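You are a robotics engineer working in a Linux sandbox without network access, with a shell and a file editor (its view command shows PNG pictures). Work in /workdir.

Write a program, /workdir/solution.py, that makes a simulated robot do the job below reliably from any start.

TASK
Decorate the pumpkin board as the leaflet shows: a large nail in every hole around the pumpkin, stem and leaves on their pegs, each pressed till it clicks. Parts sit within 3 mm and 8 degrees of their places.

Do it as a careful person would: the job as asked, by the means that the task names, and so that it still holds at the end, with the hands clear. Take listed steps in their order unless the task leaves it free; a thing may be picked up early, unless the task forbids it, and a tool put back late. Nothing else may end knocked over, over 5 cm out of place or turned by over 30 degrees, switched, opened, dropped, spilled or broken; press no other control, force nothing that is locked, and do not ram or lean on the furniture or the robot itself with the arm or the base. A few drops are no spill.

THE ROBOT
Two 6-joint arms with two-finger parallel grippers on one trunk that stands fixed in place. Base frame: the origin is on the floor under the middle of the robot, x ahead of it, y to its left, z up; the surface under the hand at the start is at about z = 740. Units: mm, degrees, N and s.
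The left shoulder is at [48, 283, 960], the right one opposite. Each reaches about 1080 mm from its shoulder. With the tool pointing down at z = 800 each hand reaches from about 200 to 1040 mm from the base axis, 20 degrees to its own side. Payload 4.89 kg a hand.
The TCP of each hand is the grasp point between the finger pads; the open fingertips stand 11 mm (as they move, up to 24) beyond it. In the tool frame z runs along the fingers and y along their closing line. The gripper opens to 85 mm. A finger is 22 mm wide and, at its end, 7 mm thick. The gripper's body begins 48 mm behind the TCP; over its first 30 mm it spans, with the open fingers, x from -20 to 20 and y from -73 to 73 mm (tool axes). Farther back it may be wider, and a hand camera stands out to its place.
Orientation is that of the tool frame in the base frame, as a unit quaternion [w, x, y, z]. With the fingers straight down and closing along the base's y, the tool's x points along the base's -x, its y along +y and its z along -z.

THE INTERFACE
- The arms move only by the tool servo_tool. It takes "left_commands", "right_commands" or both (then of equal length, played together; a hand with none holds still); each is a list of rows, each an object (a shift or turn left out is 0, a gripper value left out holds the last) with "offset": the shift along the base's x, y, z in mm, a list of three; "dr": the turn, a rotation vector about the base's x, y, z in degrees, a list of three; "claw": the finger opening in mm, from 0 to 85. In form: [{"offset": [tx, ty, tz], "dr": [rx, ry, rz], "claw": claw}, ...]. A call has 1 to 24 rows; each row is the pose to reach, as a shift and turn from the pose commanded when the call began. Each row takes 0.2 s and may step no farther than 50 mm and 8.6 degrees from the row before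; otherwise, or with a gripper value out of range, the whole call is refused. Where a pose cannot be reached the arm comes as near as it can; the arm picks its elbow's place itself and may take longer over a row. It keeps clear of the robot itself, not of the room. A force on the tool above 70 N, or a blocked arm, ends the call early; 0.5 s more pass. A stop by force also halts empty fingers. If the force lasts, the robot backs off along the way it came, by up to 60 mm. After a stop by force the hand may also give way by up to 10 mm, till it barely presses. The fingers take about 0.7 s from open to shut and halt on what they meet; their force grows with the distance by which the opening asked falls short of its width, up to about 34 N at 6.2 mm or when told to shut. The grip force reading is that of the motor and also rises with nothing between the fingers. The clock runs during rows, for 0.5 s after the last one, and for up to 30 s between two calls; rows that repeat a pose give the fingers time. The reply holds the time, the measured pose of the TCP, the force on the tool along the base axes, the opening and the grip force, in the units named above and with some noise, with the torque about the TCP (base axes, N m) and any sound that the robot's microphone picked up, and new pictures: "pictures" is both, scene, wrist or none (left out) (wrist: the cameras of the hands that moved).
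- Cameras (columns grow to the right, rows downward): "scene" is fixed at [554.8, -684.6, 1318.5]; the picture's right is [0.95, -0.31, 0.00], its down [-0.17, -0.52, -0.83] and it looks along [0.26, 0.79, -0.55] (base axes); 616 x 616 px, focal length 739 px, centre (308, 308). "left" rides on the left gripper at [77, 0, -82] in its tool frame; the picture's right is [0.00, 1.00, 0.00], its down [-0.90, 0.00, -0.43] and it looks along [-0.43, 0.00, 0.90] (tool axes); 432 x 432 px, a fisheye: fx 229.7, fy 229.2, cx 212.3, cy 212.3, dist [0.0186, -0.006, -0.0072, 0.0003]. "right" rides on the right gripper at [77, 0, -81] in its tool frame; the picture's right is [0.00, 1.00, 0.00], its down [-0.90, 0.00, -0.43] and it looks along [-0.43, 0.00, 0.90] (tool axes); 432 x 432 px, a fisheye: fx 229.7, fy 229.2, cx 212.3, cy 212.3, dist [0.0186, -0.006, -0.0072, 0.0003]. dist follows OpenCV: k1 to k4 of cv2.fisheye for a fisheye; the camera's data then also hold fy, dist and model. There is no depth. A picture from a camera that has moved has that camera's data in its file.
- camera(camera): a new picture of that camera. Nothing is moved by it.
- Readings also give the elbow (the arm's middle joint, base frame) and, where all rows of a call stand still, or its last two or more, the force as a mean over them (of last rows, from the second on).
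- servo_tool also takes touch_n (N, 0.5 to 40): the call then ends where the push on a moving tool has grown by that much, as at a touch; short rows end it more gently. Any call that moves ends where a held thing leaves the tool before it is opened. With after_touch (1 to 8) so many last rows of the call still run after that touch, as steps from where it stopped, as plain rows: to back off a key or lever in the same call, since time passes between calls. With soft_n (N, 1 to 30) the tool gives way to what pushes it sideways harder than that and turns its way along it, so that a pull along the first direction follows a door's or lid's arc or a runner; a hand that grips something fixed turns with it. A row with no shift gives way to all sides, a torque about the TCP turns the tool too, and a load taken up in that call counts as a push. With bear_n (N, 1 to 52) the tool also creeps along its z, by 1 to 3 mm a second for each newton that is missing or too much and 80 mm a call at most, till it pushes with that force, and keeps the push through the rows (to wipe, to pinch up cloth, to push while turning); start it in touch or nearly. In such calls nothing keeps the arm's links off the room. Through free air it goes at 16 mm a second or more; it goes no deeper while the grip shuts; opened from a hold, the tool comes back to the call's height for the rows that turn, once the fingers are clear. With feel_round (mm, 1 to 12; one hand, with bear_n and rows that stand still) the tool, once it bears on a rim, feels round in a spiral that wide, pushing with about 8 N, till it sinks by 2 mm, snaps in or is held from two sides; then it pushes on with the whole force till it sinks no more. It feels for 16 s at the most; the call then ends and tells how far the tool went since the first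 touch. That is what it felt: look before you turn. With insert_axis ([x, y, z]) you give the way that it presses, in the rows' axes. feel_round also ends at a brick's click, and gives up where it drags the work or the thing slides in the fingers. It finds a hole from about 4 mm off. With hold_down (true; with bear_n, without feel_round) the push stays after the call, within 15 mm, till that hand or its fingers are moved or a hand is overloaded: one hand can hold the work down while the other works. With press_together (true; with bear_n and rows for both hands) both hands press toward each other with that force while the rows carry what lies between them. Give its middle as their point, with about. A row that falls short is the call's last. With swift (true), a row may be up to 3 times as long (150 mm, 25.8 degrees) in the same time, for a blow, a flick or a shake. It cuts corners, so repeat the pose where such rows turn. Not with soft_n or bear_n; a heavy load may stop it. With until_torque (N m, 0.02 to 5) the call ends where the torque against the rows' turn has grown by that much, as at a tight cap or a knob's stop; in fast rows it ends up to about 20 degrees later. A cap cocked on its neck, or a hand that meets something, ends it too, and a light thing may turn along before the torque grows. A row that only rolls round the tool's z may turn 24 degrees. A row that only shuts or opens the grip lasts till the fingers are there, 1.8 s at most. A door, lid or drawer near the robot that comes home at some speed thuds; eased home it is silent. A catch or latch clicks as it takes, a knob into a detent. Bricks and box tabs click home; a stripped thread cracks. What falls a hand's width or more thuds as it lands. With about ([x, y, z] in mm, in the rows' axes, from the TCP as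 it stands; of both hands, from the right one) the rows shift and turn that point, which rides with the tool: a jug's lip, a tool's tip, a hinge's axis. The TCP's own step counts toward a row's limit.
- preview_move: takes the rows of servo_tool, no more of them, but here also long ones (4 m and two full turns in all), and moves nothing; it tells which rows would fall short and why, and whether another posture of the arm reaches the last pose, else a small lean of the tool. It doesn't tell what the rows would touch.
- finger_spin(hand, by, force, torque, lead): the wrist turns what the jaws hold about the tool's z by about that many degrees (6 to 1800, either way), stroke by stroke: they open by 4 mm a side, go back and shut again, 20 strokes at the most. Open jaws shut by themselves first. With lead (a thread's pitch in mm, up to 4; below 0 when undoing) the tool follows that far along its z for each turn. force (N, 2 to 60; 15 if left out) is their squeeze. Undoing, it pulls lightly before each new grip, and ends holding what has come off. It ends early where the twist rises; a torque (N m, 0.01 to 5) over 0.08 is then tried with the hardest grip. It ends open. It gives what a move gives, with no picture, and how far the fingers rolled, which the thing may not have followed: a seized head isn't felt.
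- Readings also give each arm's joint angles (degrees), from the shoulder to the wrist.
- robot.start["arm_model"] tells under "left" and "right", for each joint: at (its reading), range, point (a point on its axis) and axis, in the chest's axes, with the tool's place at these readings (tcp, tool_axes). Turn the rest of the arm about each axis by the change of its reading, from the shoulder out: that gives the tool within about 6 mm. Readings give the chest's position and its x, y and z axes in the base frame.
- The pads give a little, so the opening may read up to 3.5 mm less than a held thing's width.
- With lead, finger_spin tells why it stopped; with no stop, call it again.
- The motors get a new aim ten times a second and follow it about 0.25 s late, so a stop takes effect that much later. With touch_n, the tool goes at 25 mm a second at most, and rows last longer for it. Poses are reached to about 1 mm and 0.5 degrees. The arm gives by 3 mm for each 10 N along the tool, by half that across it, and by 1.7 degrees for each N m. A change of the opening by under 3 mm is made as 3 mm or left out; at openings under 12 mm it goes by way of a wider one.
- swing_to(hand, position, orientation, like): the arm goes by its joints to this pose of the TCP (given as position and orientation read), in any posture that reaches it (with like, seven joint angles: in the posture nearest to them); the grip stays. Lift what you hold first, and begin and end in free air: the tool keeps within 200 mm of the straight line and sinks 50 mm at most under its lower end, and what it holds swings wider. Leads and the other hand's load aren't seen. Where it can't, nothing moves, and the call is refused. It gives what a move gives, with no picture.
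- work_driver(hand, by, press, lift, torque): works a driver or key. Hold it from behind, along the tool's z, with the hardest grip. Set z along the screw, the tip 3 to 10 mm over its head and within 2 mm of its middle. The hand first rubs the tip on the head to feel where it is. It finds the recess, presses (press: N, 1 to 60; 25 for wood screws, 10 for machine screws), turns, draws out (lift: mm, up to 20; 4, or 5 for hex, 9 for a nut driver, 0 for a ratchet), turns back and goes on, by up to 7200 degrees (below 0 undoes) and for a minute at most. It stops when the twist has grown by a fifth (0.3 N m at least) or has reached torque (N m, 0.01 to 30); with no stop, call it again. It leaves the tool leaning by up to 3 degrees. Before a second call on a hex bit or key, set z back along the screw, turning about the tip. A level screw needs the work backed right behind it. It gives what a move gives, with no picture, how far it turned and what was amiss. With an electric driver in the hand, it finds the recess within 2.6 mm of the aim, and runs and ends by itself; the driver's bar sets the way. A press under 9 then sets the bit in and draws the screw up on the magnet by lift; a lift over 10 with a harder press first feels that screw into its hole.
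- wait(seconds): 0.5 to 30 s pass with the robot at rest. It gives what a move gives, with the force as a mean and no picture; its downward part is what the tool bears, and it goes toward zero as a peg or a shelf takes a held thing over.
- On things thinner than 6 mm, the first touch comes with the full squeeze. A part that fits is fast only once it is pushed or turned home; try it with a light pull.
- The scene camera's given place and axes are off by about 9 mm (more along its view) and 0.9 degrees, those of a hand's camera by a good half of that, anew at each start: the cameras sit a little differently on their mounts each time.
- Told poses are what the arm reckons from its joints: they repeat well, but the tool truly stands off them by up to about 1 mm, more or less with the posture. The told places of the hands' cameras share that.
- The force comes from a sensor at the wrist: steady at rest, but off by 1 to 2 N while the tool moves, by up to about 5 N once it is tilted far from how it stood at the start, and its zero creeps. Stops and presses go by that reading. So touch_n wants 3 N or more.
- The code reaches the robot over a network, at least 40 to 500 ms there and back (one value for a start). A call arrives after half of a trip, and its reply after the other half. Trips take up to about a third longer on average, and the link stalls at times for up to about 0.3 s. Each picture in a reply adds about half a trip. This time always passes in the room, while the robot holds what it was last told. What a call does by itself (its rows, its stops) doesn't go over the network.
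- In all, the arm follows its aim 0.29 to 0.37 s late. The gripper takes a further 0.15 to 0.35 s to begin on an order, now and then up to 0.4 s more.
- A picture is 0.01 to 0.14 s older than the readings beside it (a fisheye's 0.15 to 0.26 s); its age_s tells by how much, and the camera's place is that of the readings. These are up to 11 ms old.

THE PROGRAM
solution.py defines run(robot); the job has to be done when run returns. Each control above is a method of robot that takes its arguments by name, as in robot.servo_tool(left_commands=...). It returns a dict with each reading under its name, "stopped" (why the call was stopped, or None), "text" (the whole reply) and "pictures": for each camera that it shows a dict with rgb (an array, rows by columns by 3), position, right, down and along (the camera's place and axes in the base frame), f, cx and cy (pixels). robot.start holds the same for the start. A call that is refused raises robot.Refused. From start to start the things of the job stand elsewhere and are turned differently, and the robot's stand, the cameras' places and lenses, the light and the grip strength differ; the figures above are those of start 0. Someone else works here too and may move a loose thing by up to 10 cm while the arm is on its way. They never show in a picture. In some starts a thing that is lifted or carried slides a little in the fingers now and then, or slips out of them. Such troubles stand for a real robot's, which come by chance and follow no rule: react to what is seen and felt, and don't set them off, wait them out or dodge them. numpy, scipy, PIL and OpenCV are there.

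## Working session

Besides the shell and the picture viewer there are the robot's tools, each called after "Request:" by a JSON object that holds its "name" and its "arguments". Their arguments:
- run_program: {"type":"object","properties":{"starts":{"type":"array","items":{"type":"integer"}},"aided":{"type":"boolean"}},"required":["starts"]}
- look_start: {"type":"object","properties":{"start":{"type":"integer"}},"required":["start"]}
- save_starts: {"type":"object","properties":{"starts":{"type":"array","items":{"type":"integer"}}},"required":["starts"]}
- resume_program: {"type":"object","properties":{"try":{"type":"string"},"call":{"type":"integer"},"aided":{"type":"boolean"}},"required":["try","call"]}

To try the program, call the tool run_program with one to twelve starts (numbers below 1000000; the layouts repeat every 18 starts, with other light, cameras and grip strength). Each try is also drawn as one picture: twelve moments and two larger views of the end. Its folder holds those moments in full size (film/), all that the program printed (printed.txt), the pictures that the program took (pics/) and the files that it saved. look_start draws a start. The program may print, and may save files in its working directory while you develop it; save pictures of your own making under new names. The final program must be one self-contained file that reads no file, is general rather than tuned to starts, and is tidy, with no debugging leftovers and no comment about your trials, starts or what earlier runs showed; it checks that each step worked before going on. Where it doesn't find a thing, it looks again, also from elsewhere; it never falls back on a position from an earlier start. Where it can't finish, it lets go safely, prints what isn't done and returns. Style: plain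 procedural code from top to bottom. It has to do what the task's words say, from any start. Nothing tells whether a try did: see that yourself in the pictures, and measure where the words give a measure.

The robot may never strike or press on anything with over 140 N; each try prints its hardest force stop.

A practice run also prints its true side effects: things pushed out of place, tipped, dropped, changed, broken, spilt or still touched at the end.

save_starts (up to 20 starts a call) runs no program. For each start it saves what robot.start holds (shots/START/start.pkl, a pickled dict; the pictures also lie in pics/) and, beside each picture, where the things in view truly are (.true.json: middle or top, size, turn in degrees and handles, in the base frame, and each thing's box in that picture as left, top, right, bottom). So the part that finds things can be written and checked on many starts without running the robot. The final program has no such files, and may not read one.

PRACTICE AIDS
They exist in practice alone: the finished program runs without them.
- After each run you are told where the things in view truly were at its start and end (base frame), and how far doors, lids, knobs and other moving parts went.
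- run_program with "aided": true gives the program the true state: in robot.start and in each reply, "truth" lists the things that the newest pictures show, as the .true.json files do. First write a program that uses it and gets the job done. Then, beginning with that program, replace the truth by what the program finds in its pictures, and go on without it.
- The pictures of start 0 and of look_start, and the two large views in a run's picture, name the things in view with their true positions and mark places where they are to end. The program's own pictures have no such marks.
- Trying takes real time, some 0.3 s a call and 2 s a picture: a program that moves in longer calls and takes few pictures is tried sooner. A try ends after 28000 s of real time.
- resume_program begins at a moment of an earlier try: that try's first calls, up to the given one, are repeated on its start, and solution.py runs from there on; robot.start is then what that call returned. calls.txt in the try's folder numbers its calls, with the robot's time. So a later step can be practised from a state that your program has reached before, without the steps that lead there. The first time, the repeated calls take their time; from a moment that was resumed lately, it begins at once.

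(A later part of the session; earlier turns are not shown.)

Request:
{"name": "run_program", "arguments": {"starts": [48,41,25,26,27,28], "aided": true}}

```text
start 48: the program ran to its end; ended at 6120 s after 2726 calls; force stops 0; side effects: none; picture: runs/017_start48/film.png
truly, at the start (base frame, mm): drilled pumpkin board middle [810.0, 25.0, 753.0], turned -90.0 degrees; large nail middle [639.0, -70.0, 743.0], turned -88.0 degrees; large nail middle [635.0, 232.0, 743.0], turned 88.0 degrees; large nail middle [817.0, 308.0, 743.0], turned 94.0 degrees; large nail middle [516.0, 193.0, 743.0], turned -143.0 degrees; large nail middle [635.0, 138.0, 743.0], turned 154.0 degrees; large nail middle [720.0, 248.0, 767.0], turned 66.0 degrees; large nail middle [792.0, 368.0, 743.0], turned 136.0 degrees; large nail middle [526.0, -12.0, 743.0], turned -146.0 degrees; large nail middle [676.0, -259.0, 743.0], turned -98.0 degrees; large nail middle [627.0, -178.0, 743.0], turned 156.0 degrees; large nail middle [545.0, -235.0, 743.0], turned 161.0 degrees; large nail middle [612.0, 20.0, 743.0], turned 138.0 degrees; curly stem middle [903.0, -204.0, 746.0], turned 75.0 degrees; thick green leaf middle [898.0, 204.0, 746.0], turned -87.0 degrees; thick yellow leaf middle [593.0, 84.0, 746.0], turned 1.0 degrees
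truly, at the end (base frame, mm): drilled pumpkin board middle [810.0, 24.0, 753.0], turned -90.0 degrees; large nail middle [863.0, -3.0, 766.0], turned 175.0 degrees; large nail middle [854.0, -35.0, 766.0], turned -176.0 degrees; large nail middle [721.0, -22.0, 766.0], turned -176.0 degrees; large nail middle [716.0, 43.0, 766.0], turned 146.0 degrees; large nail middle [800.0, -73.0, 766.0], turned 145.0 degrees; large nail middle [855.0, 84.0, 766.0], turned -104.0 degrees; large nail middle [830.0, 106.0, 766.0], turned -115.0 degrees; large nail middle [736.0, -52.0, 766.0], turned -143.0 degrees; large nail middle [766.0, -68.0, 766.0], turned 125.0 degrees; large nail middle [715.0, 9.0, 766.0], turned -173.0 degrees; large nail middle [799.0, 121.0, 766.0], turned -82.0 degrees; large nail middle [831.0, -60.0, 766.0], turned 146.0 degrees; curly stem middle [897.0, 33.0, 765.0], turned -89.0 degrees; thick green leaf middle [897.0, -30.0, 764.0], turned -90.0 degrees; thick yellow leaf middle [894.0, 92.0, 764.0], turned -90.0 degrees
Not done: stem, nail 16
cpu 743 MB 509 pics 856 surveys [0, 0, 0, 17, 17, 17] trouble 5

start 41: the program ran to its end; ended at 5547 s after 2928 calls; force stops 0; side effects: none; picture: runs/017_start41/film.png
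truly, at the start (base frame, mm): drilled pumpkin board middle [772.0, 2.0, 753.0], turned 89.0 degrees; large nail middle [933.0, 269.0, 743.0], turned 66.0 degrees; large nail middle [708.0, 169.0, 743.0], turned 108.0 degrees; large nail middle [944.0, 137.0, 743.0], turned 60.0 degrees; large nail middle [656.0, 339.0, 743.0], turned -153.0 degrees; large nail middle [916.0, 202.0, 743.0], turned 9.0 degrees; large nail middle [549.0, 186.0, 743.0], turned 153.0 degrees; large nail middle [635.0, 182.0, 743.0], turned 143.0 degrees; large nail middle [840.0, 320.0, 743.0], turned -97.0 degrees; large nail middle [624.0, -284.0, 743.0], turned -156.0 degrees; large nail middle [939.0, -70.0, 743.0], turned 61.0 degrees; large nail middle [952.0, -176.0, 743.0], turned -15.0 degrees; large nail middle [560.0, -91.0, 743.0], turned -100.0 degrees; large nail middle [954.0, -300.0, 743.0], turned 51.0 degrees; large nail middle [775.0, -243.0, 743.0], turned -154.0 degrees; large nail middle [596.0, -177.0, 743.0], turned -148.0 degrees
truly, at the end (base frame, mm): drilled pumpkin board middle [765.0, 2.0, 753.0], turned 89.0 degrees; large nail middle [856.0, -50.0, 766.0], turned 145.0 degrees; large nail middle [712.0, 31.0, 766.0], turned 151.0 degrees; large nail middle [776.0, 99.0, 766.0], turned -51.0 degrees; large nail middle [858.0, -18.0, 766.0], turned -145.0 degrees; large nail middle [745.0, 87.0, 766.0], turned 161.0 degrees; large nail middle [808.0, -94.0, 766.0], turned 118.0 degrees; large nail middle [838.0, -78.0, 766.0], turned 144.0 degrees; large nail middle [721.0, 62.0, 766.0], turned 164.0 degrees; large nail middle [674.0, -207.0, 760.0], turned 61.0 degrees; large nail middle [810.0, 94.0, 766.0], turned 146.0 degrees; curly stem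 middle [675.0, -2.0, 770.0], turned 88.0 degrees; thick green leaf middle [679.0, 58.0, 764.0], turned 88.0 degrees; thick yellow leaf middle [680.0, -64.0, 764.0], turned 90.0 degrees; curved rib middle [683.0, -481.0, 822.0], turned 90.0 degrees; green leaf pair middle [678.0, -350.0, 758.0], turned -90.0 degrees
Not done: stem, nail 16
cpu 825 MB 515 pics 899 surveys [0, 0, 0, 17, 17] trouble 5

start 25: the program ran to its end; ended at 1874 s after 822 calls; force stops 0; side effects: none; picture: runs/017_start25/film.png
truly, at the start (base frame, mm): drilled pumpkin board middle [810.0, 25.0, 753.0], turned -90.0 degrees; large nail middle [605.0, 84.0, 743.0], turned -6.0 degrees; large nail middle [899.0, 293.0, 743.0], turned -29.0 degrees; large nail middle [961.0, 232.0, 743.0], turned 89.0 degrees; large nail middle [817.0, 180.0, 743.0], turned -118.0 degrees; large nail middle [589.0, -69.0, 743.0], turned -132.0 degrees; large nail middle [603.0, 177.0, 743.0], turned 159.0 degrees; large nail middle [860.0, 356.0, 743.0], turned 108.0 degrees; large nail middle [990.0, 315.0, 743.0], turned 93.0 degrees; large nail middle [817.0, -131.0, 743.0], turned 98.0 degrees; large nail middle [604.0, 6.0, 743.0], turned -112.0 degrees; large nail middle [630.0, -118.0, 743.0], turned 66.0 degrees; large nail middle [893.0, -220.0, 743.0], turned 130.0 degrees; large nail middle [931.0, -283.0, 743.0], turned 35.0 degrees; large nail middle [523.0, -33.0, 743.0], turned 116.0 degrees; large nail middle [834.0, -265.0, 743.0], turned 45.0 degrees
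truly, at the end (base frame, mm): drilled pumpkin board middle [809.0, 25.0, 753.0], turned -90.0 degrees; large nail middle [765.0, -67.0, 766.0], turned 167.0 degrees; large nail middle [735.0, 105.0, 766.0], turned 158.0 degrees; large nail middle [715.0, 44.0, 766.0], turned 176.0 degrees; large nail middle [863.0, -2.0, 766.0], turned 174.0 degrees; large nail middle [721.0, -21.0, 766.0], turned 146.0 degrees; large nail middle [715.0, 11.0, 766.0], turned 176.0 degrees; large nail middle [854.0, 85.0, 766.0], turned -136.0 degrees; large nail middle [864.0, 52.0, 766.0], turned -166.0 degrees; large nail middle [853.0, -34.0, 766.0], turned -175.0 degrees; large nail middle [799.0, -72.0, 766.0], turned -175.0 degrees; large nail middle [736.0, -51.0, 766.0], turned 166.0 degrees; large nail middle [717.0, 76.0, 766.0], turned 176.0 degrees; large nail middle [829.0, 107.0, 766.0], turned -146.0 degrees; large nail middle [798.0, 122.0, 766.0], turned -84.0 degrees; large nail middle [765.0, 121.0, 766.0], turned -94.0 degrees
Done: every part and nail has clicked home.
cpu 113 MB 468 pics 149 surveys [0] trouble 0

start 26: the program ran to its end; ended at 1897 s after 914 calls; force stops 0; side effects: none; picture: runs/017_start26/film.png
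truly, at the start (base frame, mm): drilled pumpkin board middle [810.0, 25.0, 753.0], turned -90.0 degrees; large nail middle [613.0, 195.0, 743.0], turned 116.0 degrees; large nail middle [633.0, 11.0, 743.0], turned 113.0 degrees; large nail middle [634.0, 117.0, 743.0], turned 90.0 degrees; large nail middle [609.0, 65.0, 743.0], turned -170.0 degrees; large nail middle [798.0, -265.0, 743.0], turned -148.0 degrees; large nail middle [733.0, -260.0, 743.0], turned 30.0 degrees; large nail middle [615.0, -34.0, 743.0], turned -157.0 degrees; large nail middle [568.0, -116.0, 743.0], turned -101.0 degrees; large nail middle [885.0, -140.0, 743.0], turned -12.0 degrees; large nail middle [642.0, -174.0, 743.0], turned 71.0 degrees; large nail middle [966.0, -64.0, 743.0], turned -3.0 degrees; curly stem middle [918.0, -256.0, 746.0], turned 47.0 degrees; thick green leaf middle [867.0, 309.0, 746.0], turned 51.0 degrees; thick yellow leaf middle [743.0, 367.0, 746.0], turned -46.0 degrees; green leaf pair middle [678.0, -350.0, 758.0], turned -90.0 degrees
truly, at the end (base frame, mm): drilled pumpkin board middle [809.0, 24.0, 753.0], turned -90.0 degrees; large nail middle [864.0, 51.0, 766.0], turned 164.0 degrees; large nail middle [854.0, 84.0, 766.0], turned -154.0 degrees; large nail middle [862.0, -3.0, 766.0], turned 175.0 degrees; large nail middle [799.0, -73.0, 766.0], turned -146.0 degrees; large nail middle [735.0, 104.0, 766.0], turned 174.0 degrees; large nail middle [720.0, -22.0, 766.0], turned 143.0 degrees; large nail middle [735.0, -52.0, 766.0], turned -145.0 degrees; large nail middle [798.0, 121.0, 766.0], turned -79.0 degrees; large nail middle [829.0, 106.0, 766.0], turned -114.0 degrees; large nail middle [765.0, -68.0, 766.0], turned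 -145.0 degrees; large nail middle [765.0, 120.0, 766.0], turned -65.0 degrees; large nail middle [830.0, -60.0, 766.0], turned -174.0 degrees; large nail middle [715.0, 43.0, 766.0], turned 145.0 degrees; large nail middle [853.0, -35.0, 766.0], turned -173.0 degrees; curly stem middle [896.0, 32.0, 764.0], turned -91.0 degrees
Done: every part and nail has clicked home.
cpu 121 MB 470 pics 160 surveys [0] trouble 1

start 27: the program ran to its end; ended at 4214 s after 1785 calls; force stops 0; side effects: none; picture: runs/017_start27/film.png
truly, at the start (base frame, mm): drilled pumpkin board middle [810.0, 25.0, 753.0], turned -90.0 degrees; large nail middle [610.0, -99.0, 743.0], turned -8.0 degrees; large nail middle [918.0, 261.0, 743.0], turned 117.0 degrees; large nail middle [535.0, 77.0, 743.0], turned 24.0 degrees; large nail middle [867.0, 314.0, 743.0], turned -171.0 degrees; large nail middle [581.0, 213.0, 743.0], turned 170.0 degrees; large nail middle [622.0, 75.0, 743.0], turned 116.0 degrees; large nail middle [885.0, 218.0, 743.0], turned -100.0 degrees; large nail middle [938.0, 190.0, 743.0], turned -90.0 degrees; large nail middle [643.0, -150.0, 743.0], turned 143.0 degrees; large nail middle [814.0, -282.0, 743.0], turned 100.0 degrees; large nail middle [741.0, -265.0, 743.0], turned 139.0 degrees; large nail middle [605.0, 23.0, 743.0], turned 162.0 degrees; large nail middle [824.0, -132.0, 743.0], turned -84.0 degrees; large nail middle [707.0, -126.0, 743.0], turned 109.0 degrees; large nail middle [921.0, -135.0, 743.0], turned 88.0 degrees
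truly, at the end (base frame, mm): drilled pumpkin board middle [810.0, 25.0, 753.0], turned -90.0 degrees; large nail middle [721.0, -22.0, 766.0], turned 176.0 degrees; large nail middle [717.0, 76.0, 766.0], turned 146.0 degrees; large nail middle [855.0, 84.0, 766.0], turned -164.0 degrees; large nail middle [735.0, 104.0, 766.0], turned 144.0 degrees; large nail middle [765.0, 121.0, 766.0], turned 123.0 degrees; large nail middle [854.0, -34.0, 766.0], turned 144.0 degrees; large nail middle [766.0, -68.0, 766.0], turned 136.0 degrees; large nail middle [736.0, -51.0, 766.0], turned 165.0 degrees; large nail middle [715.0, 10.0, 766.0], turned -146.0 degrees; large nail middle [799.0, 122.0, 766.0], turned -115.0 degrees; large nail middle [799.0, -72.0, 766.0], turned -145.0 degrees; large nail middle [863.0, -3.0, 766.0], turned -175.0 degrees; large nail middle [864.0, 52.0, 766.0], turned -176.0 degrees; large nail middle [830.0, -59.0, 766.0], turned -145.0 degrees; large nail middle [715.0, 44.0, 766.0], turned -146.0 degrees
Done: every part and nail has clicked home.
cpu 381 MB 516 pics 502 surveys [0, 18, 18] trouble 3

start 28: the program ran to its end; ended at 2066 s after 929 calls; force stops 0; side effects: none; picture: runs/017_start28/film.png
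truly, at the start (base frame, mm): drilled pumpkin board middle [810.0, 25.0, 753.0], turned -90.0 degrees; large nail middle [858.0, 329.0, 743.0], turned 10.0 degrees; large nail middle [927.0, 176.0, 743.0], turned 66.0 degrees; large nail middle [649.0, 140.0, 743.0], turned 129.0 degrees; large nail middle [566.0, 28.0, 743.0], turned -126.0 degrees; large nail middle [632.0, 70.0, 743.0], turned -159.0 degrees; large nail middle [583.0, 265.0, 743.0], turned -116.0 degrees; large nail middle [820.0, 338.0, 743.0], turned -13.0 degrees; large nail middle [675.0, 344.0, 743.0], turned 88.0 degrees; large nail middle [636.0, -178.0, 743.0], turned 99.0 degrees; large nail middle [928.0, -160.0, 743.0], turned -11.0 degrees; large nail middle [848.0, -216.0, 743.0], turned -174.0 degrees; large nail middle [1025.0, -252.0, 743.0], turned 32.0 degrees; large nail middle [625.0, 16.0, 743.0], turned 138.0 degrees; large nail middle [804.0, -251.0, 743.0], turned -85.0 degrees; large nail middle [653.0, -38.0, 743.0], turned -72.0 degrees
truly, at the end (base frame, mm): drilled pumpkin board middle [809.0, 25.0, 753.0], turned -90.0 degrees; large nail middle [735.0, 104.0, 766.0], turned 154.0 degrees; large nail middle [830.0, -60.0, 766.0], turned 176.0 degrees; large nail middle [720.0, -22.0, 766.0], turned -143.0 degrees; large nail middle [714.0, 10.0, 766.0], turned -174.0 degrees; large nail middle [798.0, 121.0, 766.0], turned 94.0 degrees; large nail middle [764.0, 120.0, 766.0], turned 124.0 degrees; large nail middle [829.0, 107.0, 766.0], turned -142.0 degrees; large nail middle [715.0, 43.0, 766.0], turned 176.0 degrees; large nail middle [735.0, -52.0, 766.0], turned -145.0 degrees; large nail middle [864.0, 51.0, 766.0], turned -177.0 degrees; large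 nail middle [853.0, -35.0, 766.0], turned 145.0 degrees; large nail middle [716.0, 75.0, 766.0], turned 176.0 degrees; large nail middle [862.0, -3.0, 766.0], turned 144.0 degrees; large nail middle [799.0, -73.0, 766.0], turned -145.0 degrees; curly stem middle [896.0, 33.0, 764.0], turned -90.0 degrees
Done: every part and nail has clicked home.
cpu 141 MB 468 pics 178 surveys [0] trouble 4
```

```bash
cd /workdir; for s in 48 41; do echo "=== $s"; grep -v SURVEY runs/017_start$s/notes.txt | grep -v "^[0-9]* t[0-9]* press \[" | cut -c1-170 | head -42; done
```

```text
=== 48
115 t230 GOAL stem right sides 10 False
123 t279 look stem [ 919.04 -199.7    75.05] 1.00 -> (array([ 918.66, -199.07,   75.86]), 1.0, 1.0)
127 t289 take right sides 10 90 [ 0.    0.   21.45] touched True 0.79 [ 0.61  0.1  -1.88]
129 t292 width 24.40 41.10
133 t306 laid [ 540. -140.   40.] 0.72 24.40
135 t310 GOAL stem right sides 20 True
141 t321 look stem [ 540. -140.   40.] 1.00 -> (array([ 538.78, -140.44,   38.85]), 1.0, 1.0)
145 t331 take right sides 20 270 [-4.42  0.   21.69] touched True 0.67 [ 0.39 -0.15 -1.95]
147 t334 width 23.50 42.10
152 t350 TEXT stopped in row 9 (right hand): the held thing left the tool; the commanded pose is now the measured one
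152 t350 TROUBLE RuntimeError('the right hand was stopped on its way') 
152 t350 search [888.   24.9]
163 t364 search [ 538.78 -140.44]
481 t1068 GOAL yellow leaf left sides 0 True
486 t1108 look yellow leaf [607.82  81.25   0.41] 1.00 -> (array([607.43,  81.49,   0.28]), 1.0, 1.0)
490 t1117 take left sides 0 -10.50 [ 0.    0.   18.84] touched True -0.14 [-0.33  0.24 -3.37]
492 t1120 width 34.00 42.00
497 t1131 held [-1.1  -1.31 -0.42] 0.90
497 t1131 part yellow leaf [2.23 1.97 0.5 ] True [810.12  24.24 270.29]
499 t1133 held [0.3  0.01 0.73] 0.94
499 t1133 part yellow leaf [-0.31  0.27 -0.72] True [809.88  24.11 270.31]
501 t1140 touch 7.07 [-0.2  -0.64  7.07]
502 t1145 pushed [-0.4  -1.04 -0.03] True [-4.7, -0.6, 11.3]
504 t1149 GOAL green leaf left sides 30 True
510 t1162 look green leaf [894.8  217.52 274.01] 1.00 -> (array([895.26, 217.88, 273.72]), 1.0, 1.0)
514 t1172 take left sides 30 193.20 [-6.5   0.   20.74] touched True 0.16 [ 0.17 -0.24 -2.84]
516 t1175 width 34.00 41.30
521 t1183 held [-0.04  0.54  0.14] 0.95
521 t1183 part green leaf [ 0.57 -0.4  -0.25] True [809.71  24.42 270.14]
523 t1185 held [-0.09 -0.2  -0.14] 1.00
523 t1185 part green leaf [0.37 0.5  0.14] True [809.83  24.32 270.14]
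525 t1190 touch 8.60 [-0.48 -0.5   8.6 ]
527 t1198 wiggled 0.80 4.30 [-0.28  0.    4.8 ]
528 t1203 pushed [-0.18  0.5   0.1 ] True [-3.1, 2.0, 12.3]
530 t1207 doubt None
537 t1218 look nail [946.16 122.09  88.52] 0.44 -> (array([945.59, 122.34,  88.42]), 0.36, 0.42)
537 t1218 doubt None
547 t1244 look nail [663.75 -77.23 -10.16] 0.30 -> None
547 t1244 doubt None
553 t1253 look nail [811.05 -76.46 200.  ] 0.26 -> None
553 t1253 GOAL 0 right shank 0 False
559 t1266 look nail [ 860.4  -132.16   30.88] 0.73 -> (array([ 860.59, -131.98,   31.75]), 0.71, 0.53)
=== 41
115 t196 GOAL stem right askew 30 False
124 t244 look stem [1036.64 -264.95   42.41] 1.00 -> (array([1037.14, -265.1 ,   43.27]), 1.0, 1.0)
128 t253 take right askew 30 120 [-6.5   0.   21.49] touched True 0.96 [-0.32 -0.36 -2.98]
130 t256 width 19.20 37.80
132 t263 TROUBLE RuntimeError('the stem has slipped') 
134 t268 laid [ 520. -240.   40.] 10.12 16.10
136 t272 GOAL stem right sides 10 True
140 t275 look stem [ 520. -240.   40.] 1.00 -> (array([ 518.42, -251.2 ,   40.96]), 1.0, 1.0)
144 t283 take right sides 10 90 [ 0.    0.   21.45] touched True 1.12 [ 0.17 -0.46 -1.55]
146 t286 width 24.50 37.40
151 t293 held [-0.29 -0.86 -0.17] 0.97
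151 t293 part stem [0.53 1.47 0.24] True [772.56   2.71  89.4 ]
153 t294 held [-0.29 -0.03 -0.03] 0.97
153 t294 part stem [0.09 0.06 0.01] True [772.23   2.69  89.38]
155 t299 touch 7.43 [-0.19  0.14  7.43]
157 t306 wiggled 0.80 5.93 [0.21 0.24 5.93]
158 t310 pushed [0.71 0.14 5.93] False [0.4, -0.8, 1.0]
166 t323 on peg [ 2.48  0.74 -2.98]
170 t330 press touch True [ 0.26 -0.4   9.84] 1.20
187 t357 on peg [ 5.34  1.49 -1.88]
187 t357 search [691.1    3.29]
197 t366 GOAL stem right sides 10 True
203 t384 look stem [696.53   4.59  87.7 ] 1.00 -> (array([696.78,   4.06,  84.13]), 1.0, 1.0)
207 t392 take right sides 10 90 [ 0.    0.   21.45] touched True 1.02 [ 0.09  0.24 -1.65]
209 t394 width 23.50 37.70
214 t399 held [ 0.93 -0.01 -1.83] 0.44
214 t399 part stem [-0.79  0.43  1.85] True [764.76   2.82  89.19]
216 t401 held [-4.45  2.3  11.03] 0.70
216 t401 part stem [  4.41  -1.6  -11.02] True [764.7   3.   89.2]
218 t406 touch 5.50 [ 0.03 -0.01  5.63]
219 t410 pushed [ 0.43  0.19 -1.47] False [-2.9, 0.2, 10.2]
227 t424 on peg [ 2.96 -2.73 -5.68]
231 t432 press touch True [0.08 0.31 9.94] 0.80
247 t456 on peg [ 5.26 -1.58 -5.85]
247 t456 search [691.36   3.28]
257 t465 GOAL stem right sides 10 True
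262 t476 look stem [696.49   1.32  84.04] 1.00 -> (array([696.08,   0.97,  82.7 ]), 1.0, 1.0)
266 t484 take right sides 10 270 [ 0.    0.   21.45] touched True 0.92 [ 0.36 -0.01 -1.75]
268 t487 width 25.70 37.80
273 t494 held [ 2.53 -3.12  0.13] 0.63
273 t494 part stem [-2.81  3.42 -0.13] False [764.9    2.74  89.21]
275 t496 held [ 0.29 -0.28 -1.24] 0.52
```

```bash
cd /workdir; ls; wc -l src/*; cat dev/b.sh; cat dev/sum.sh; ls tries 2>/dev/null | tail; df -h . | tail -1
```

```text
__pycache__
dev
pics
runs
shots
solution.py
src
start0
v
   46 src/00_head.py
  152 src/10_geom.py
  157 src/30_board.py
  205 src/40_map.py
  340 src/50_things.py
  170 src/60_plan.py
  184 src/65_grips.py
  128 src/70_arm.py
  160 src/75_survey.py
  292 src/80_act.py
   99 src/90_run.py
 1933 total
#!/bin/bash
cd /workdir; cat src/[0-8]*.py dev/hook.py "$@" > solution.py; python3 -m py_compile solution.py
#!/bin/bash
# summary of a batch's notes
for d in /workdir/runs/$1_start*; do f=$d/notes.txt
 echo "== ${d##*/} relay $(grep -c 'GOAL.*False' $f) fetches $(grep -c GOAL $f) probes $(grep -c probe $f) press $(grep -c 'press touch' $f) doubt $(grep -c doubt $f) wiggled $(grep -c wiggled $f)"
 grep -E "TROUBLE|TEXT|no plan|cannot|no way|search|FORCED" $f | cut -c1-150 | awk '{k=$3" "$4" "$5; c[k]++; if(c[k]<=3) print}' | head -${2:-14}
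done
/dev/vda        252G   11G   72G  13% /
```

```bash
cd /workdir; cat src/00_head.py src/10_geom.py src/30_board.py
```

```text
"""Decorates the pumpkin board: stem, leaves, the right eight nails, then the left eight.

Units are mm, degrees and N. A hand's attitude is (yaw, tilt): yaw about the vertical, tilt about
the fingers' closing line, positive where the hand's camera goes up.
"""
from functools import lru_cache
from itertools import islice

import cv2
import numpy as np
from scipy import ndimage
from scipy.optimize import least_squares
from scipy.spatial.transform import Rotation

HANDS = ('right', 'left')
SIDE = {'right': -1, 'left': 1}
UP = np.array([0.0, 0.0, 1.0])

# The kit, in the board's frame: origin in the board's middle, the stem toward +y.
BOARD_HALF, BOARD_THICK = 125.0, 18.0
HOLES = np.array([
    (26.75, 53.2), (58.44, 44.05), (83.4, 20.77), (96.23, -10.18), (91.62, -43.75), (75.33, -73.31),
    (45.78, -88.27), (13.99, -94.16), (-19.61, -93.68), (-51.39, -91.79), (-79.91, -73.62),
    (-96.27, -43.92), (-97.33, -10.3), (-82.4, 20.4), (-60.0, 45.38), (-27.31, 54.77)])
PLANK_LINES = (-77.0, -25.0, 25.0, 72.5)
PUMPKIN_MIDDLE = np.array([0.0, -20.0])
PUMPKIN_RADII = np.array([
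    102.2, 102.0, 101.6, 100.4, 98.3, 96.0, 93.9, 92.9, 88.4, 85.3, 82.0, 82.8, 81.8, 78.4, 74.8,
    73.7, 74.9, 78.7, 83.0, 84.5, 86.6, 90.0, 93.2, 94.7, 95.7, 95.9, 96.9, 98.4, 100.7, 103.0,
    104.8, 105.7, 105.1, 104.8, 103.9, 103.2, 101.8, 99.7, 97.9, 95.5, 89.3, 89.7, 86.4, 82.1, 83.8,
    83.6, 81.5, 83.8, 87.3, 88.2, 88.3, 90.0, 94.8, 97.2, 98.3, 98.6, 99.4, 100.3, 100.9, 101.3])

PART_THICK, PEG_TALL, PEG_HALF = 12.0, 9.0, 4.0
PEGS = {'stem': np.array([-0.5, 73.4]), 'yellow leaf': np.array([-53.4, 82.3]), 'green leaf': np.array([39.6, 85.4])}
STEM_CORNERS = np.array([
    (-14.3, 60.2), (13.5, 60.2), (11.8, 76), (7.8, 93), (0.5, 106.5), (-10.8, 114.5), (-24.5, 112.3),
    (-31.3, 102.4), (-23.5, 97.5), (-16.5, 101.3), (-10.3, 95.2), (-9.7, 79)])
LEAF_ENDS = {'yellow leaf': np.array([(-36.7, 79.5), (-99.5, 92.2)]), 'green leaf': np.array([(22.8, 81.4), (84.8, 96.0)])}
LEAF_HALF_WIDTHS = np.array([0, 8.5, 13.4, 15.8, 16.9, 16.8, 16.4, 14.5, 12.8, 10.2, 7.3, 4.0, 0])
BLOCK = np.array([(-74, -36), (74, -36), (74, 36), (-74, 36)], float)
SQUARE = np.array([(-1, -1), (1, -1), (1, 1), (-1, 1)], float)
NAIL_LENGTH, HEAD_BACK, HEAD_RADIUS, NAIL_SLOPE, NAIL_STANDS = 39.0, 19.0, 5.5, 6.0, 28.0

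SURE = 0.5  # The score from which on something seen is taken for real.
S = {}  # All that is known of the robot, the table and the job so far.


# ---------------------------------------------------------------- geometry and cameras

def turn(vector):
    return Rotation.from_rotvec(np.asarray(vector, float), degrees=True).as_matrix()


def attitude(yaw, tilt):
    """The tool's axes, as columns."""
    yaw, tilt = np.broadcast_arrays(np.radians(yaw), np.radians(tilt))
    c, s, ct, st = np.cos(yaw), np.sin(yaw), np.cos(tilt), np.sin(tilt)
    rows = [-c * ct, -s, -c * st, -s * ct, c, -s * st, st, 0 * st, -ct]
    return np.stack(rows, -1).reshape(yaw.shape + (3, 3))


def wrap(angle):
    return (angle + 180) % 360 - 180


def along(heading):
    a = np.radians(heading)
    return np.stack([np.cos(a), np.sin(a)], -1)


def heading_of(vector):
    return np.degrees(np.arctan2(vector[1], vector[0]))


def placed(pose, points):
    """Points of a thing's own frame in the base frame; pose is (x, y, yaw)."""
    c, s = along(pose[2])
    return np.asarray(points, float) @ np.array([[c, s], [-s, c]]) + pose[:2]


def at_height(points, z):
    points = np.asarray(points, float)
    return np.concatenate([points[..., :2], np.zeros_like(points[..., :1]) + np.asarray(z)[..., None]], -1)


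def normals_of(outline):
    tangent = np.roll(outline, -1, 0) - np.roll(outline, 1, 0)
    return np.c_[tangent[:, 1], -tangent[:, 0]] / np.linalg.norm(tangent, axis=1)[:, None]


def edge_points(outline, spacing):
    """Points along the sides of an anticlockwise outline, with their outward normals."""
    points, normals = [], []
    for a, b in zip(outline, np.roll(outline, -1, 0)):
        length = np.linalg.norm(b - a)
        n = max(1, round(length / spacing))
        points += [a + (b - a) * (k + 0.5) / n for k in range(n)]
        normals += [np.array([b[1] - a[1], a[0] - b[0]]) / length] * n
    return np.array(points), np.array(normals)


def camera_of(pic, mount=None):
    """The camera's place and axes, corrected for how it truly sits on its mount."""
    mount = S['mount'][pic['hand']] if mount is None else mount
    key = tuple(mount)
    if pic.get('key') != key:
        pic['key'] = key
        pic['camera'] = pic['place'] + pic['axes'] @ mount[:3], pic['axes'] @ turn(mount[3:])
    return pic['camera']


def stretch(pic, angle):
    k, a = pic['dist'], angle * angle
    return 1 + a * (k[0] + a * (k[1] + a * (k[2] + a * k[3])))


def project(pic, points, mount=None):
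    place, axes = camera_of(pic, mount)
    q = (np.asarray(points, float) - place) @ axes
    r = np.hypot(q[..., 0], q[..., 1]) + 1e-9
    angle = np.minimum(np.arctan2(r, q[..., 2]), 1.45)
    s = angle * stretch(pic, angle) / r
    return np.stack([pic['cx'] + pic['f'] * s * q[..., 0], pic['cy'] + pic['fy'] * s * q[..., 1]], -1)


def sample(pic, points, layer, blend=cv2.INTER_LINEAR):
    """A layer of the picture's size, read where the picture shows these points."""
    uv = project(pic, points).astype(np.float32)
    shape = uv.shape[:-1]
    flat = uv.reshape(-1, 2)
    padded = np.concatenate([flat, np.zeros((-len(flat) % 512, 2), np.float32)]).reshape(-1, 512, 2)
    out = cv2.remap(layer, padded, None, blend)
    return out.reshape(-1, *out.shape[2:])[:len(flat)].reshape(shape + out.shape[2:])


def mixed(pic, shares):
    """A layer of so much of the picture's red, green and blue."""
    return cv2.transform(pic['rgb'].astype(np.float32), np.array([shares], np.float32))


def visible(pic, points):
    return sample(pic, points, pic['clear'], cv2.INTER_NEAREST) > 0


def grid(middle, half, step):
    """A square of points; columns run along x, rows along y."""
    a = np.arange(-round(half / step), round(half / step) + 1) * step
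    return np.stack(np.meshgrid(a, a), -1) + middle[:2]


def fingertip(opening):
    return np.sqrt(57.5 ** 2 - (opening / 2 - 5.5) ** 2) - 33.0


def finger_boxes(opening):
    """The fingers and their links as boxes (x0, x1, y0, y1, z0, z1) in the tool frame."""
    y, tip = opening / 2, fingertip(opening)
    boxes = [(-11, 11, y, y + 7, tip - 20, tip), (-12, 12, y, y + 13, tip - 36, tip - 20),
             (-19, 19, y, y + 16, tip - 54, tip - 36), (-14, 14, y + 10, y + 32, -95, tip - 42)]
    return boxes + [(x0, x1, -y1, -y0, z0, z1) for x0, x1, y0, y1, z0, z1 in boxes]


def corners_of(box):
    return np.array([(x, y, z) for x in box[:2] for y in box[2:4] for z in box[4:]], float)


def hull_of(pic, points):
    return cv2.convexHull(np.round(project(pic, points)).astype(np.int32))


def prepare(raw, hand, position, axes, opening):
    """A picture with its layers, and with the fingers and the lens's rim masked."""
    rgb = np.asarray(raw['rgb'], np.float32)
    u, _, vt = np.linalg.svd(np.array([raw['right'], raw['down'], raw['along']], float).T)
    logs = np.log(cv2.GaussianBlur(rgb, (0, 0), 0.8) + 8)
    glare = np.clip((rgb.mean(2, keepdims=True) - 215) / 25, 0, 1)
    pic = dict(hand=hand, place=np.array(raw['position'], float), axes=u @ vt, tool=(position, axes), opening=opening,
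               rgb=rgb.astype(np.uint8), grey=rgb.mean(2), hue=logs[..., :2] - logs[..., 1:] + 0.04 * glare,
               **{k: raw[k] for k in ('f', 'fy', 'cx', 'cy', 'dist')})
    mask_fingers(pic)
    return pic


def mask_fingers(pic):
    position, axes = pic['tool']
    rows, columns = np.indices(pic['grey'].shape)
    hidden = (np.hypot(columns - pic['cx'], rows - pic['cy']) > 1.08 * pic['f']).astype(np.uint8)
    hidden[[0, -1]] = hidden[:, [0, -1]] = 1
    y = pic['opening'] / 2
    shapes = [corners_of(box) for box in finger_boxes(pic['opening'])]
    shapes.append(corners_of((-25, 25, -75, 75, -90, -66)))
    for side in (-1, 1):
        shapes.append(np.r_[corners_of((-19, 19, side * 5, side * 20, -80, -72)),
                            corners_of((-19, 19, side * y, side * (y + 16), -40, -30))])
    for shape in shapes:
        cv2.fillConvexPoly(hidden, hull_of(pic, shape @ axes.T + position), 1)
    pic['clear'] = 1 - cv2.dilate(hidden, np.ones((7, 7), np.uint8))


# ---------------------------------------------------------------- the board

PUMPKIN = PUMPKIN_MIDDLE + PUMPKIN_RADII[:, None] * along(np.arange(60) * 6.0)
PUMPKIN_NORMALS = normals_of(PUMPKIN)
RIM, RIM_NORMALS = edge_points(BOARD_HALF * SQUARE + (-0.95, 0.45), 16)
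WHITE_EDGE, INTO_WHITE = np.r_[PUMPKIN, RIM], np.r_[PUMPKIN_NORMALS, -RIM_NORMALS]


def board_top(hand):
    return S['table'][hand] + BOARD_THICK


def board_template(yaw, step):
    """+1 where the board is white and -1 on the pumpkin, centred on the pumpkin."""
    half = round(125 / step)
    template = np.zeros((2 * half + 1, 2 * half + 1), np.float32)
    pose = np.array([0, 0, yaw])
    for outline, value in (((BOARD_HALF - 4) * SQUARE, 1), (PUMPKIN, -1)):
        points = placed(pose, outline - PUMPKIN_MIDDLE) / step + half
        cv2.fillPoly(template, [np.round(points * 16).astype(np.int32)], value, shift=4)
    return template


def search_board(pics, middle, half, yaws, step=3.0):
    """The pose at which the pictures look most like the board, and the correlation there."""
    points = grid(middle, half + 125, step)
    total, weight = np.zeros(points.shape[:2], np.float32), np.zeros(points.shape[:2], np.float32)
    for pic in pics:
        surface = at_height(points, board_top(pic['hand']))
        near = (np.linalg.norm(surface - pic['place'], axis=-1) / 300).astype(np.float32) ** -8
        near *= visible(pic, surface)
        total += near * np.log(sample(pic, surface, pic['grey']) + 10)
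        weight += near
    seen = (weight > 0).astype(np.float32)
    image = total / (weight + 1e-12)
    best = (-1.0, None)
    for yaw in yaws:
        template = board_template(yaw, step)
        area = np.abs(template)
        n, t, i, ii, it = (cv2.matchTemplate(a, b, cv2.TM_CCORR) for a, b in (
            (seen, area), (seen, template), (image, area), (image * image, area), (image, template)))
        n = np.maximum(n, 1)
        spread = np.maximum(n - t * t / n, 0.25 * area.sum()) * np.maximum(ii - i * i / n, 0.01 * n)
        score = (it - i * t / n) / np.sqrt(spread)
        row, column = np.unravel_index(score.argmax(), score.shape)
        if score[row, column] > best[0]:
            centre = points[row + len(template) // 2, column + len(template) // 2]
            best = score[row, column], np.r_[placed(np.r_[centre, yaw], -PUMPKIN_MIDDLE), yaw]
    return best[1], best[0]


def edge_offsets(pic, layer, points, normals, z, reach):
    """How far along each normal the layer rises most steeply, and by how much it rises there."""
    steps = np.arange(-reach - 2.0, reach + 2.01, 0.25)
    line = at_height(points[:, None] + steps[:, None] * normals[:, None], z)
    profile = sample(pic, line, layer, cv2.INTER_CUBIC)
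    slope = ndimage.gaussian_filter1d(profile, 2.0, axis=1, order=1)
    k = 8 + slope[:, 8:-8].argmax(1)
    rows = np.arange(len(points))
    a, b, c = slope[rows, k - 1], slope[rows, k], slope[rows, k + 1]
    offset = steps[k] + 0.25 * np.clip(0.5 * (a - c) / np.minimum(a - 2 * b + c, -1e-6), -1, 1)
    rise = profile[rows, k + 8] - profile[rows, k - 8]
    return offset, np.where(visible(pic, line).all(1), rise, np.nan)


def find_ring(pic, point, reach):
    """The middle of an empty hole's ring near the point, or None."""
    step = 0.25
    r = np.linalg.norm(grid(np.zeros(2), 4.5, step), axis=-1)
    template = cv2.GaussianBlur(np.select([r < 1.7, r < 3.3], [-0.7, 1.0]).astype(np.float32), (0, 0), 2.0)
    z = board_top(pic['hand'])
    patch = at_height(grid(point, reach + 4.5, step), z)
    warm = sample(pic, patch, mixed(pic, (1.5, 0, -0.5)), cv2.INTER_CUBIC)
    match = cv2.matchTemplate(warm, template, cv2.TM_CCOEFF_NORMED)
    row, column = np.unravel_index(match.argmax(), match.shape)
    if match[row, column] < 0.62 or min(row, column) == 0 or max(row, column) == len(match) - 1:
        return None
    around = (match[row, column - 1:column + 2], match[row - 1:row + 2, column])
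    fine = np.array([0.5 * (a - c) / (a - 2 * b + c) for a, b, c in around])
    found = patch[row + len(r) // 2, column + len(r) // 2, :2] + step * fine
    return found if visible(pic, at_height(grid(found, 4, 4), z)).all() else None


def sharpness(pic, points):
    """How finely the picture resolves points of the board: 1 from close above, less from afar or aslant."""
    sight = pic['place'] - at_height(points, board_top(pic['hand']))
    return np.minimum(160 * sight[..., 2] / (sight ** 2).sum(-1), 1)


def fit_board(pic, pose, empty):
    """Fits the board to one picture by the edges of its white and the empty holes' rings; None if they disagree."""
    on_rim = np.arange(len(WHITE_EDGE)) >= len(PUMPKIN)
    rings = {}
    for reach in (7.0, 4.0, 2.0):
        points, normals = placed(pose, WHITE_EDGE), placed(np.r_[0, 0, pose[2]], INTO_WHITE)
        offset, rise = edge_offsets(pic, pic['grey'], points, normals, board_top(pic['hand']), reach)
        weight = sharpness(pic, points) * np.where(on_rim, 0.7, 1)
        rise[on_rim & (((pic['place'][:2] - points) * normals).sum(1) < 0) | (weight < 0.12)] = np.nan
        good = np.nan_to_num(rise) > 25
        if good.sum() < 16:
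            return None
        target = points + offset[:, None] * normals
        if reach == 2.0:
            rings = {k: find_ring(pic, placed(pose, HOLES[k]), 2.5) for k in empty}
            rings = {k: ring for k, ring in rings.items() if ring is not None}
        start = pose

        def misfit(p):
            edges = (weight * ((placed(p, WHITE_EDGE) - target) * normals).sum(1))[good]
            holes = [4 * sharpness(pic, ring) * (placed(p, HOLES[k]) - ring) for k, ring in rings.items()]
            return np.concatenate([edges, *holes, 0.02 * (p - start)])

        fit = least_squares(misfit, pose, loss='cauchy' if reach < 5 else 'soft_l1', f_scale=0.6)
        pose = fit.x
    agreeing = np.abs(fit.fun[:good.sum()]) < np.minimum(0.6, 1.5 * weight[good])
    firmness = np.linalg.svd(normals[good][agreeing], compute_uv=False)
    return pose if agreeing.sum() >= max(16, 0.6 * np.isfinite(rise).sum()) and firmness[1] > 2 else None


def track_board(pic, pose, empty, reach=24):
    """Like fit_board, from a rougher pose."""
    fit = fit_board(pic, pose, empty)
    if fit is None or np.abs(fit - pose).max() > 3:
        yaws = pose[2] + np.arange(-12, 13, 3.0)
        rough, _ = search_board([pic], placed(pose, PUMPKIN_MIDDLE), reach, yaws, 2.0)
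        fit = fit_board(pic, rough, empty)
    return fit


def adjust_mount(hand, pics, pose):
    """Finds how the hand's camera sits, the table's height and the board's pose from views of the rings."""
    yaws = pose[2] + np.arange(-9, 10, 3.0)
    poses = [search_board([pic], placed(pose, PUMPKIN_MIDDLE), 30, yaws, 2.0)[0] for pic in pics]
    for reach in (10, 6, 3):
        views = []
        for pic, guess in zip(pics, poses):
            rings = {i: find_ring(pic, placed(guess, hole), reach) for i, hole in enumerate(HOLES)}
            rings = {i: ring for i, ring in rings.items() if ring is not None}
            if len(rings) >= 3:
                seen = project(pic, at_height(np.array(list(rings.values())), board_top(hand)))
                views.append((pic, HOLES[list(rings)], seen))
        if len(views) < min(5, len(pics)):
            return None

        def misfit(x):
            gaps = [project(pic, at_height(placed(x[6:9], holes), x[9] + BOARD_THICK), x[:6]) - seen
                    for pic, holes, seen in views]
            return np.r_[np.concatenate(gaps).ravel(), 0.02 * x[:3], 0.2 * x[3:6]]

        fit = least_squares(misfit, np.r_[S['mount'][hand], pose, S['table'][hand]], loss='soft_l1', f_scale=0.3)
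        S['mount'][hand], pose, S['table'][hand] = fit.x[:6], fit.x[6:9], fit.x[9]
        poses = [pose] * len(pics)
        for pic in pics:
            mask_fingers(pic)
    return pose if np.percentile(np.abs(fit.fun), 90) < 0.8 else None
```

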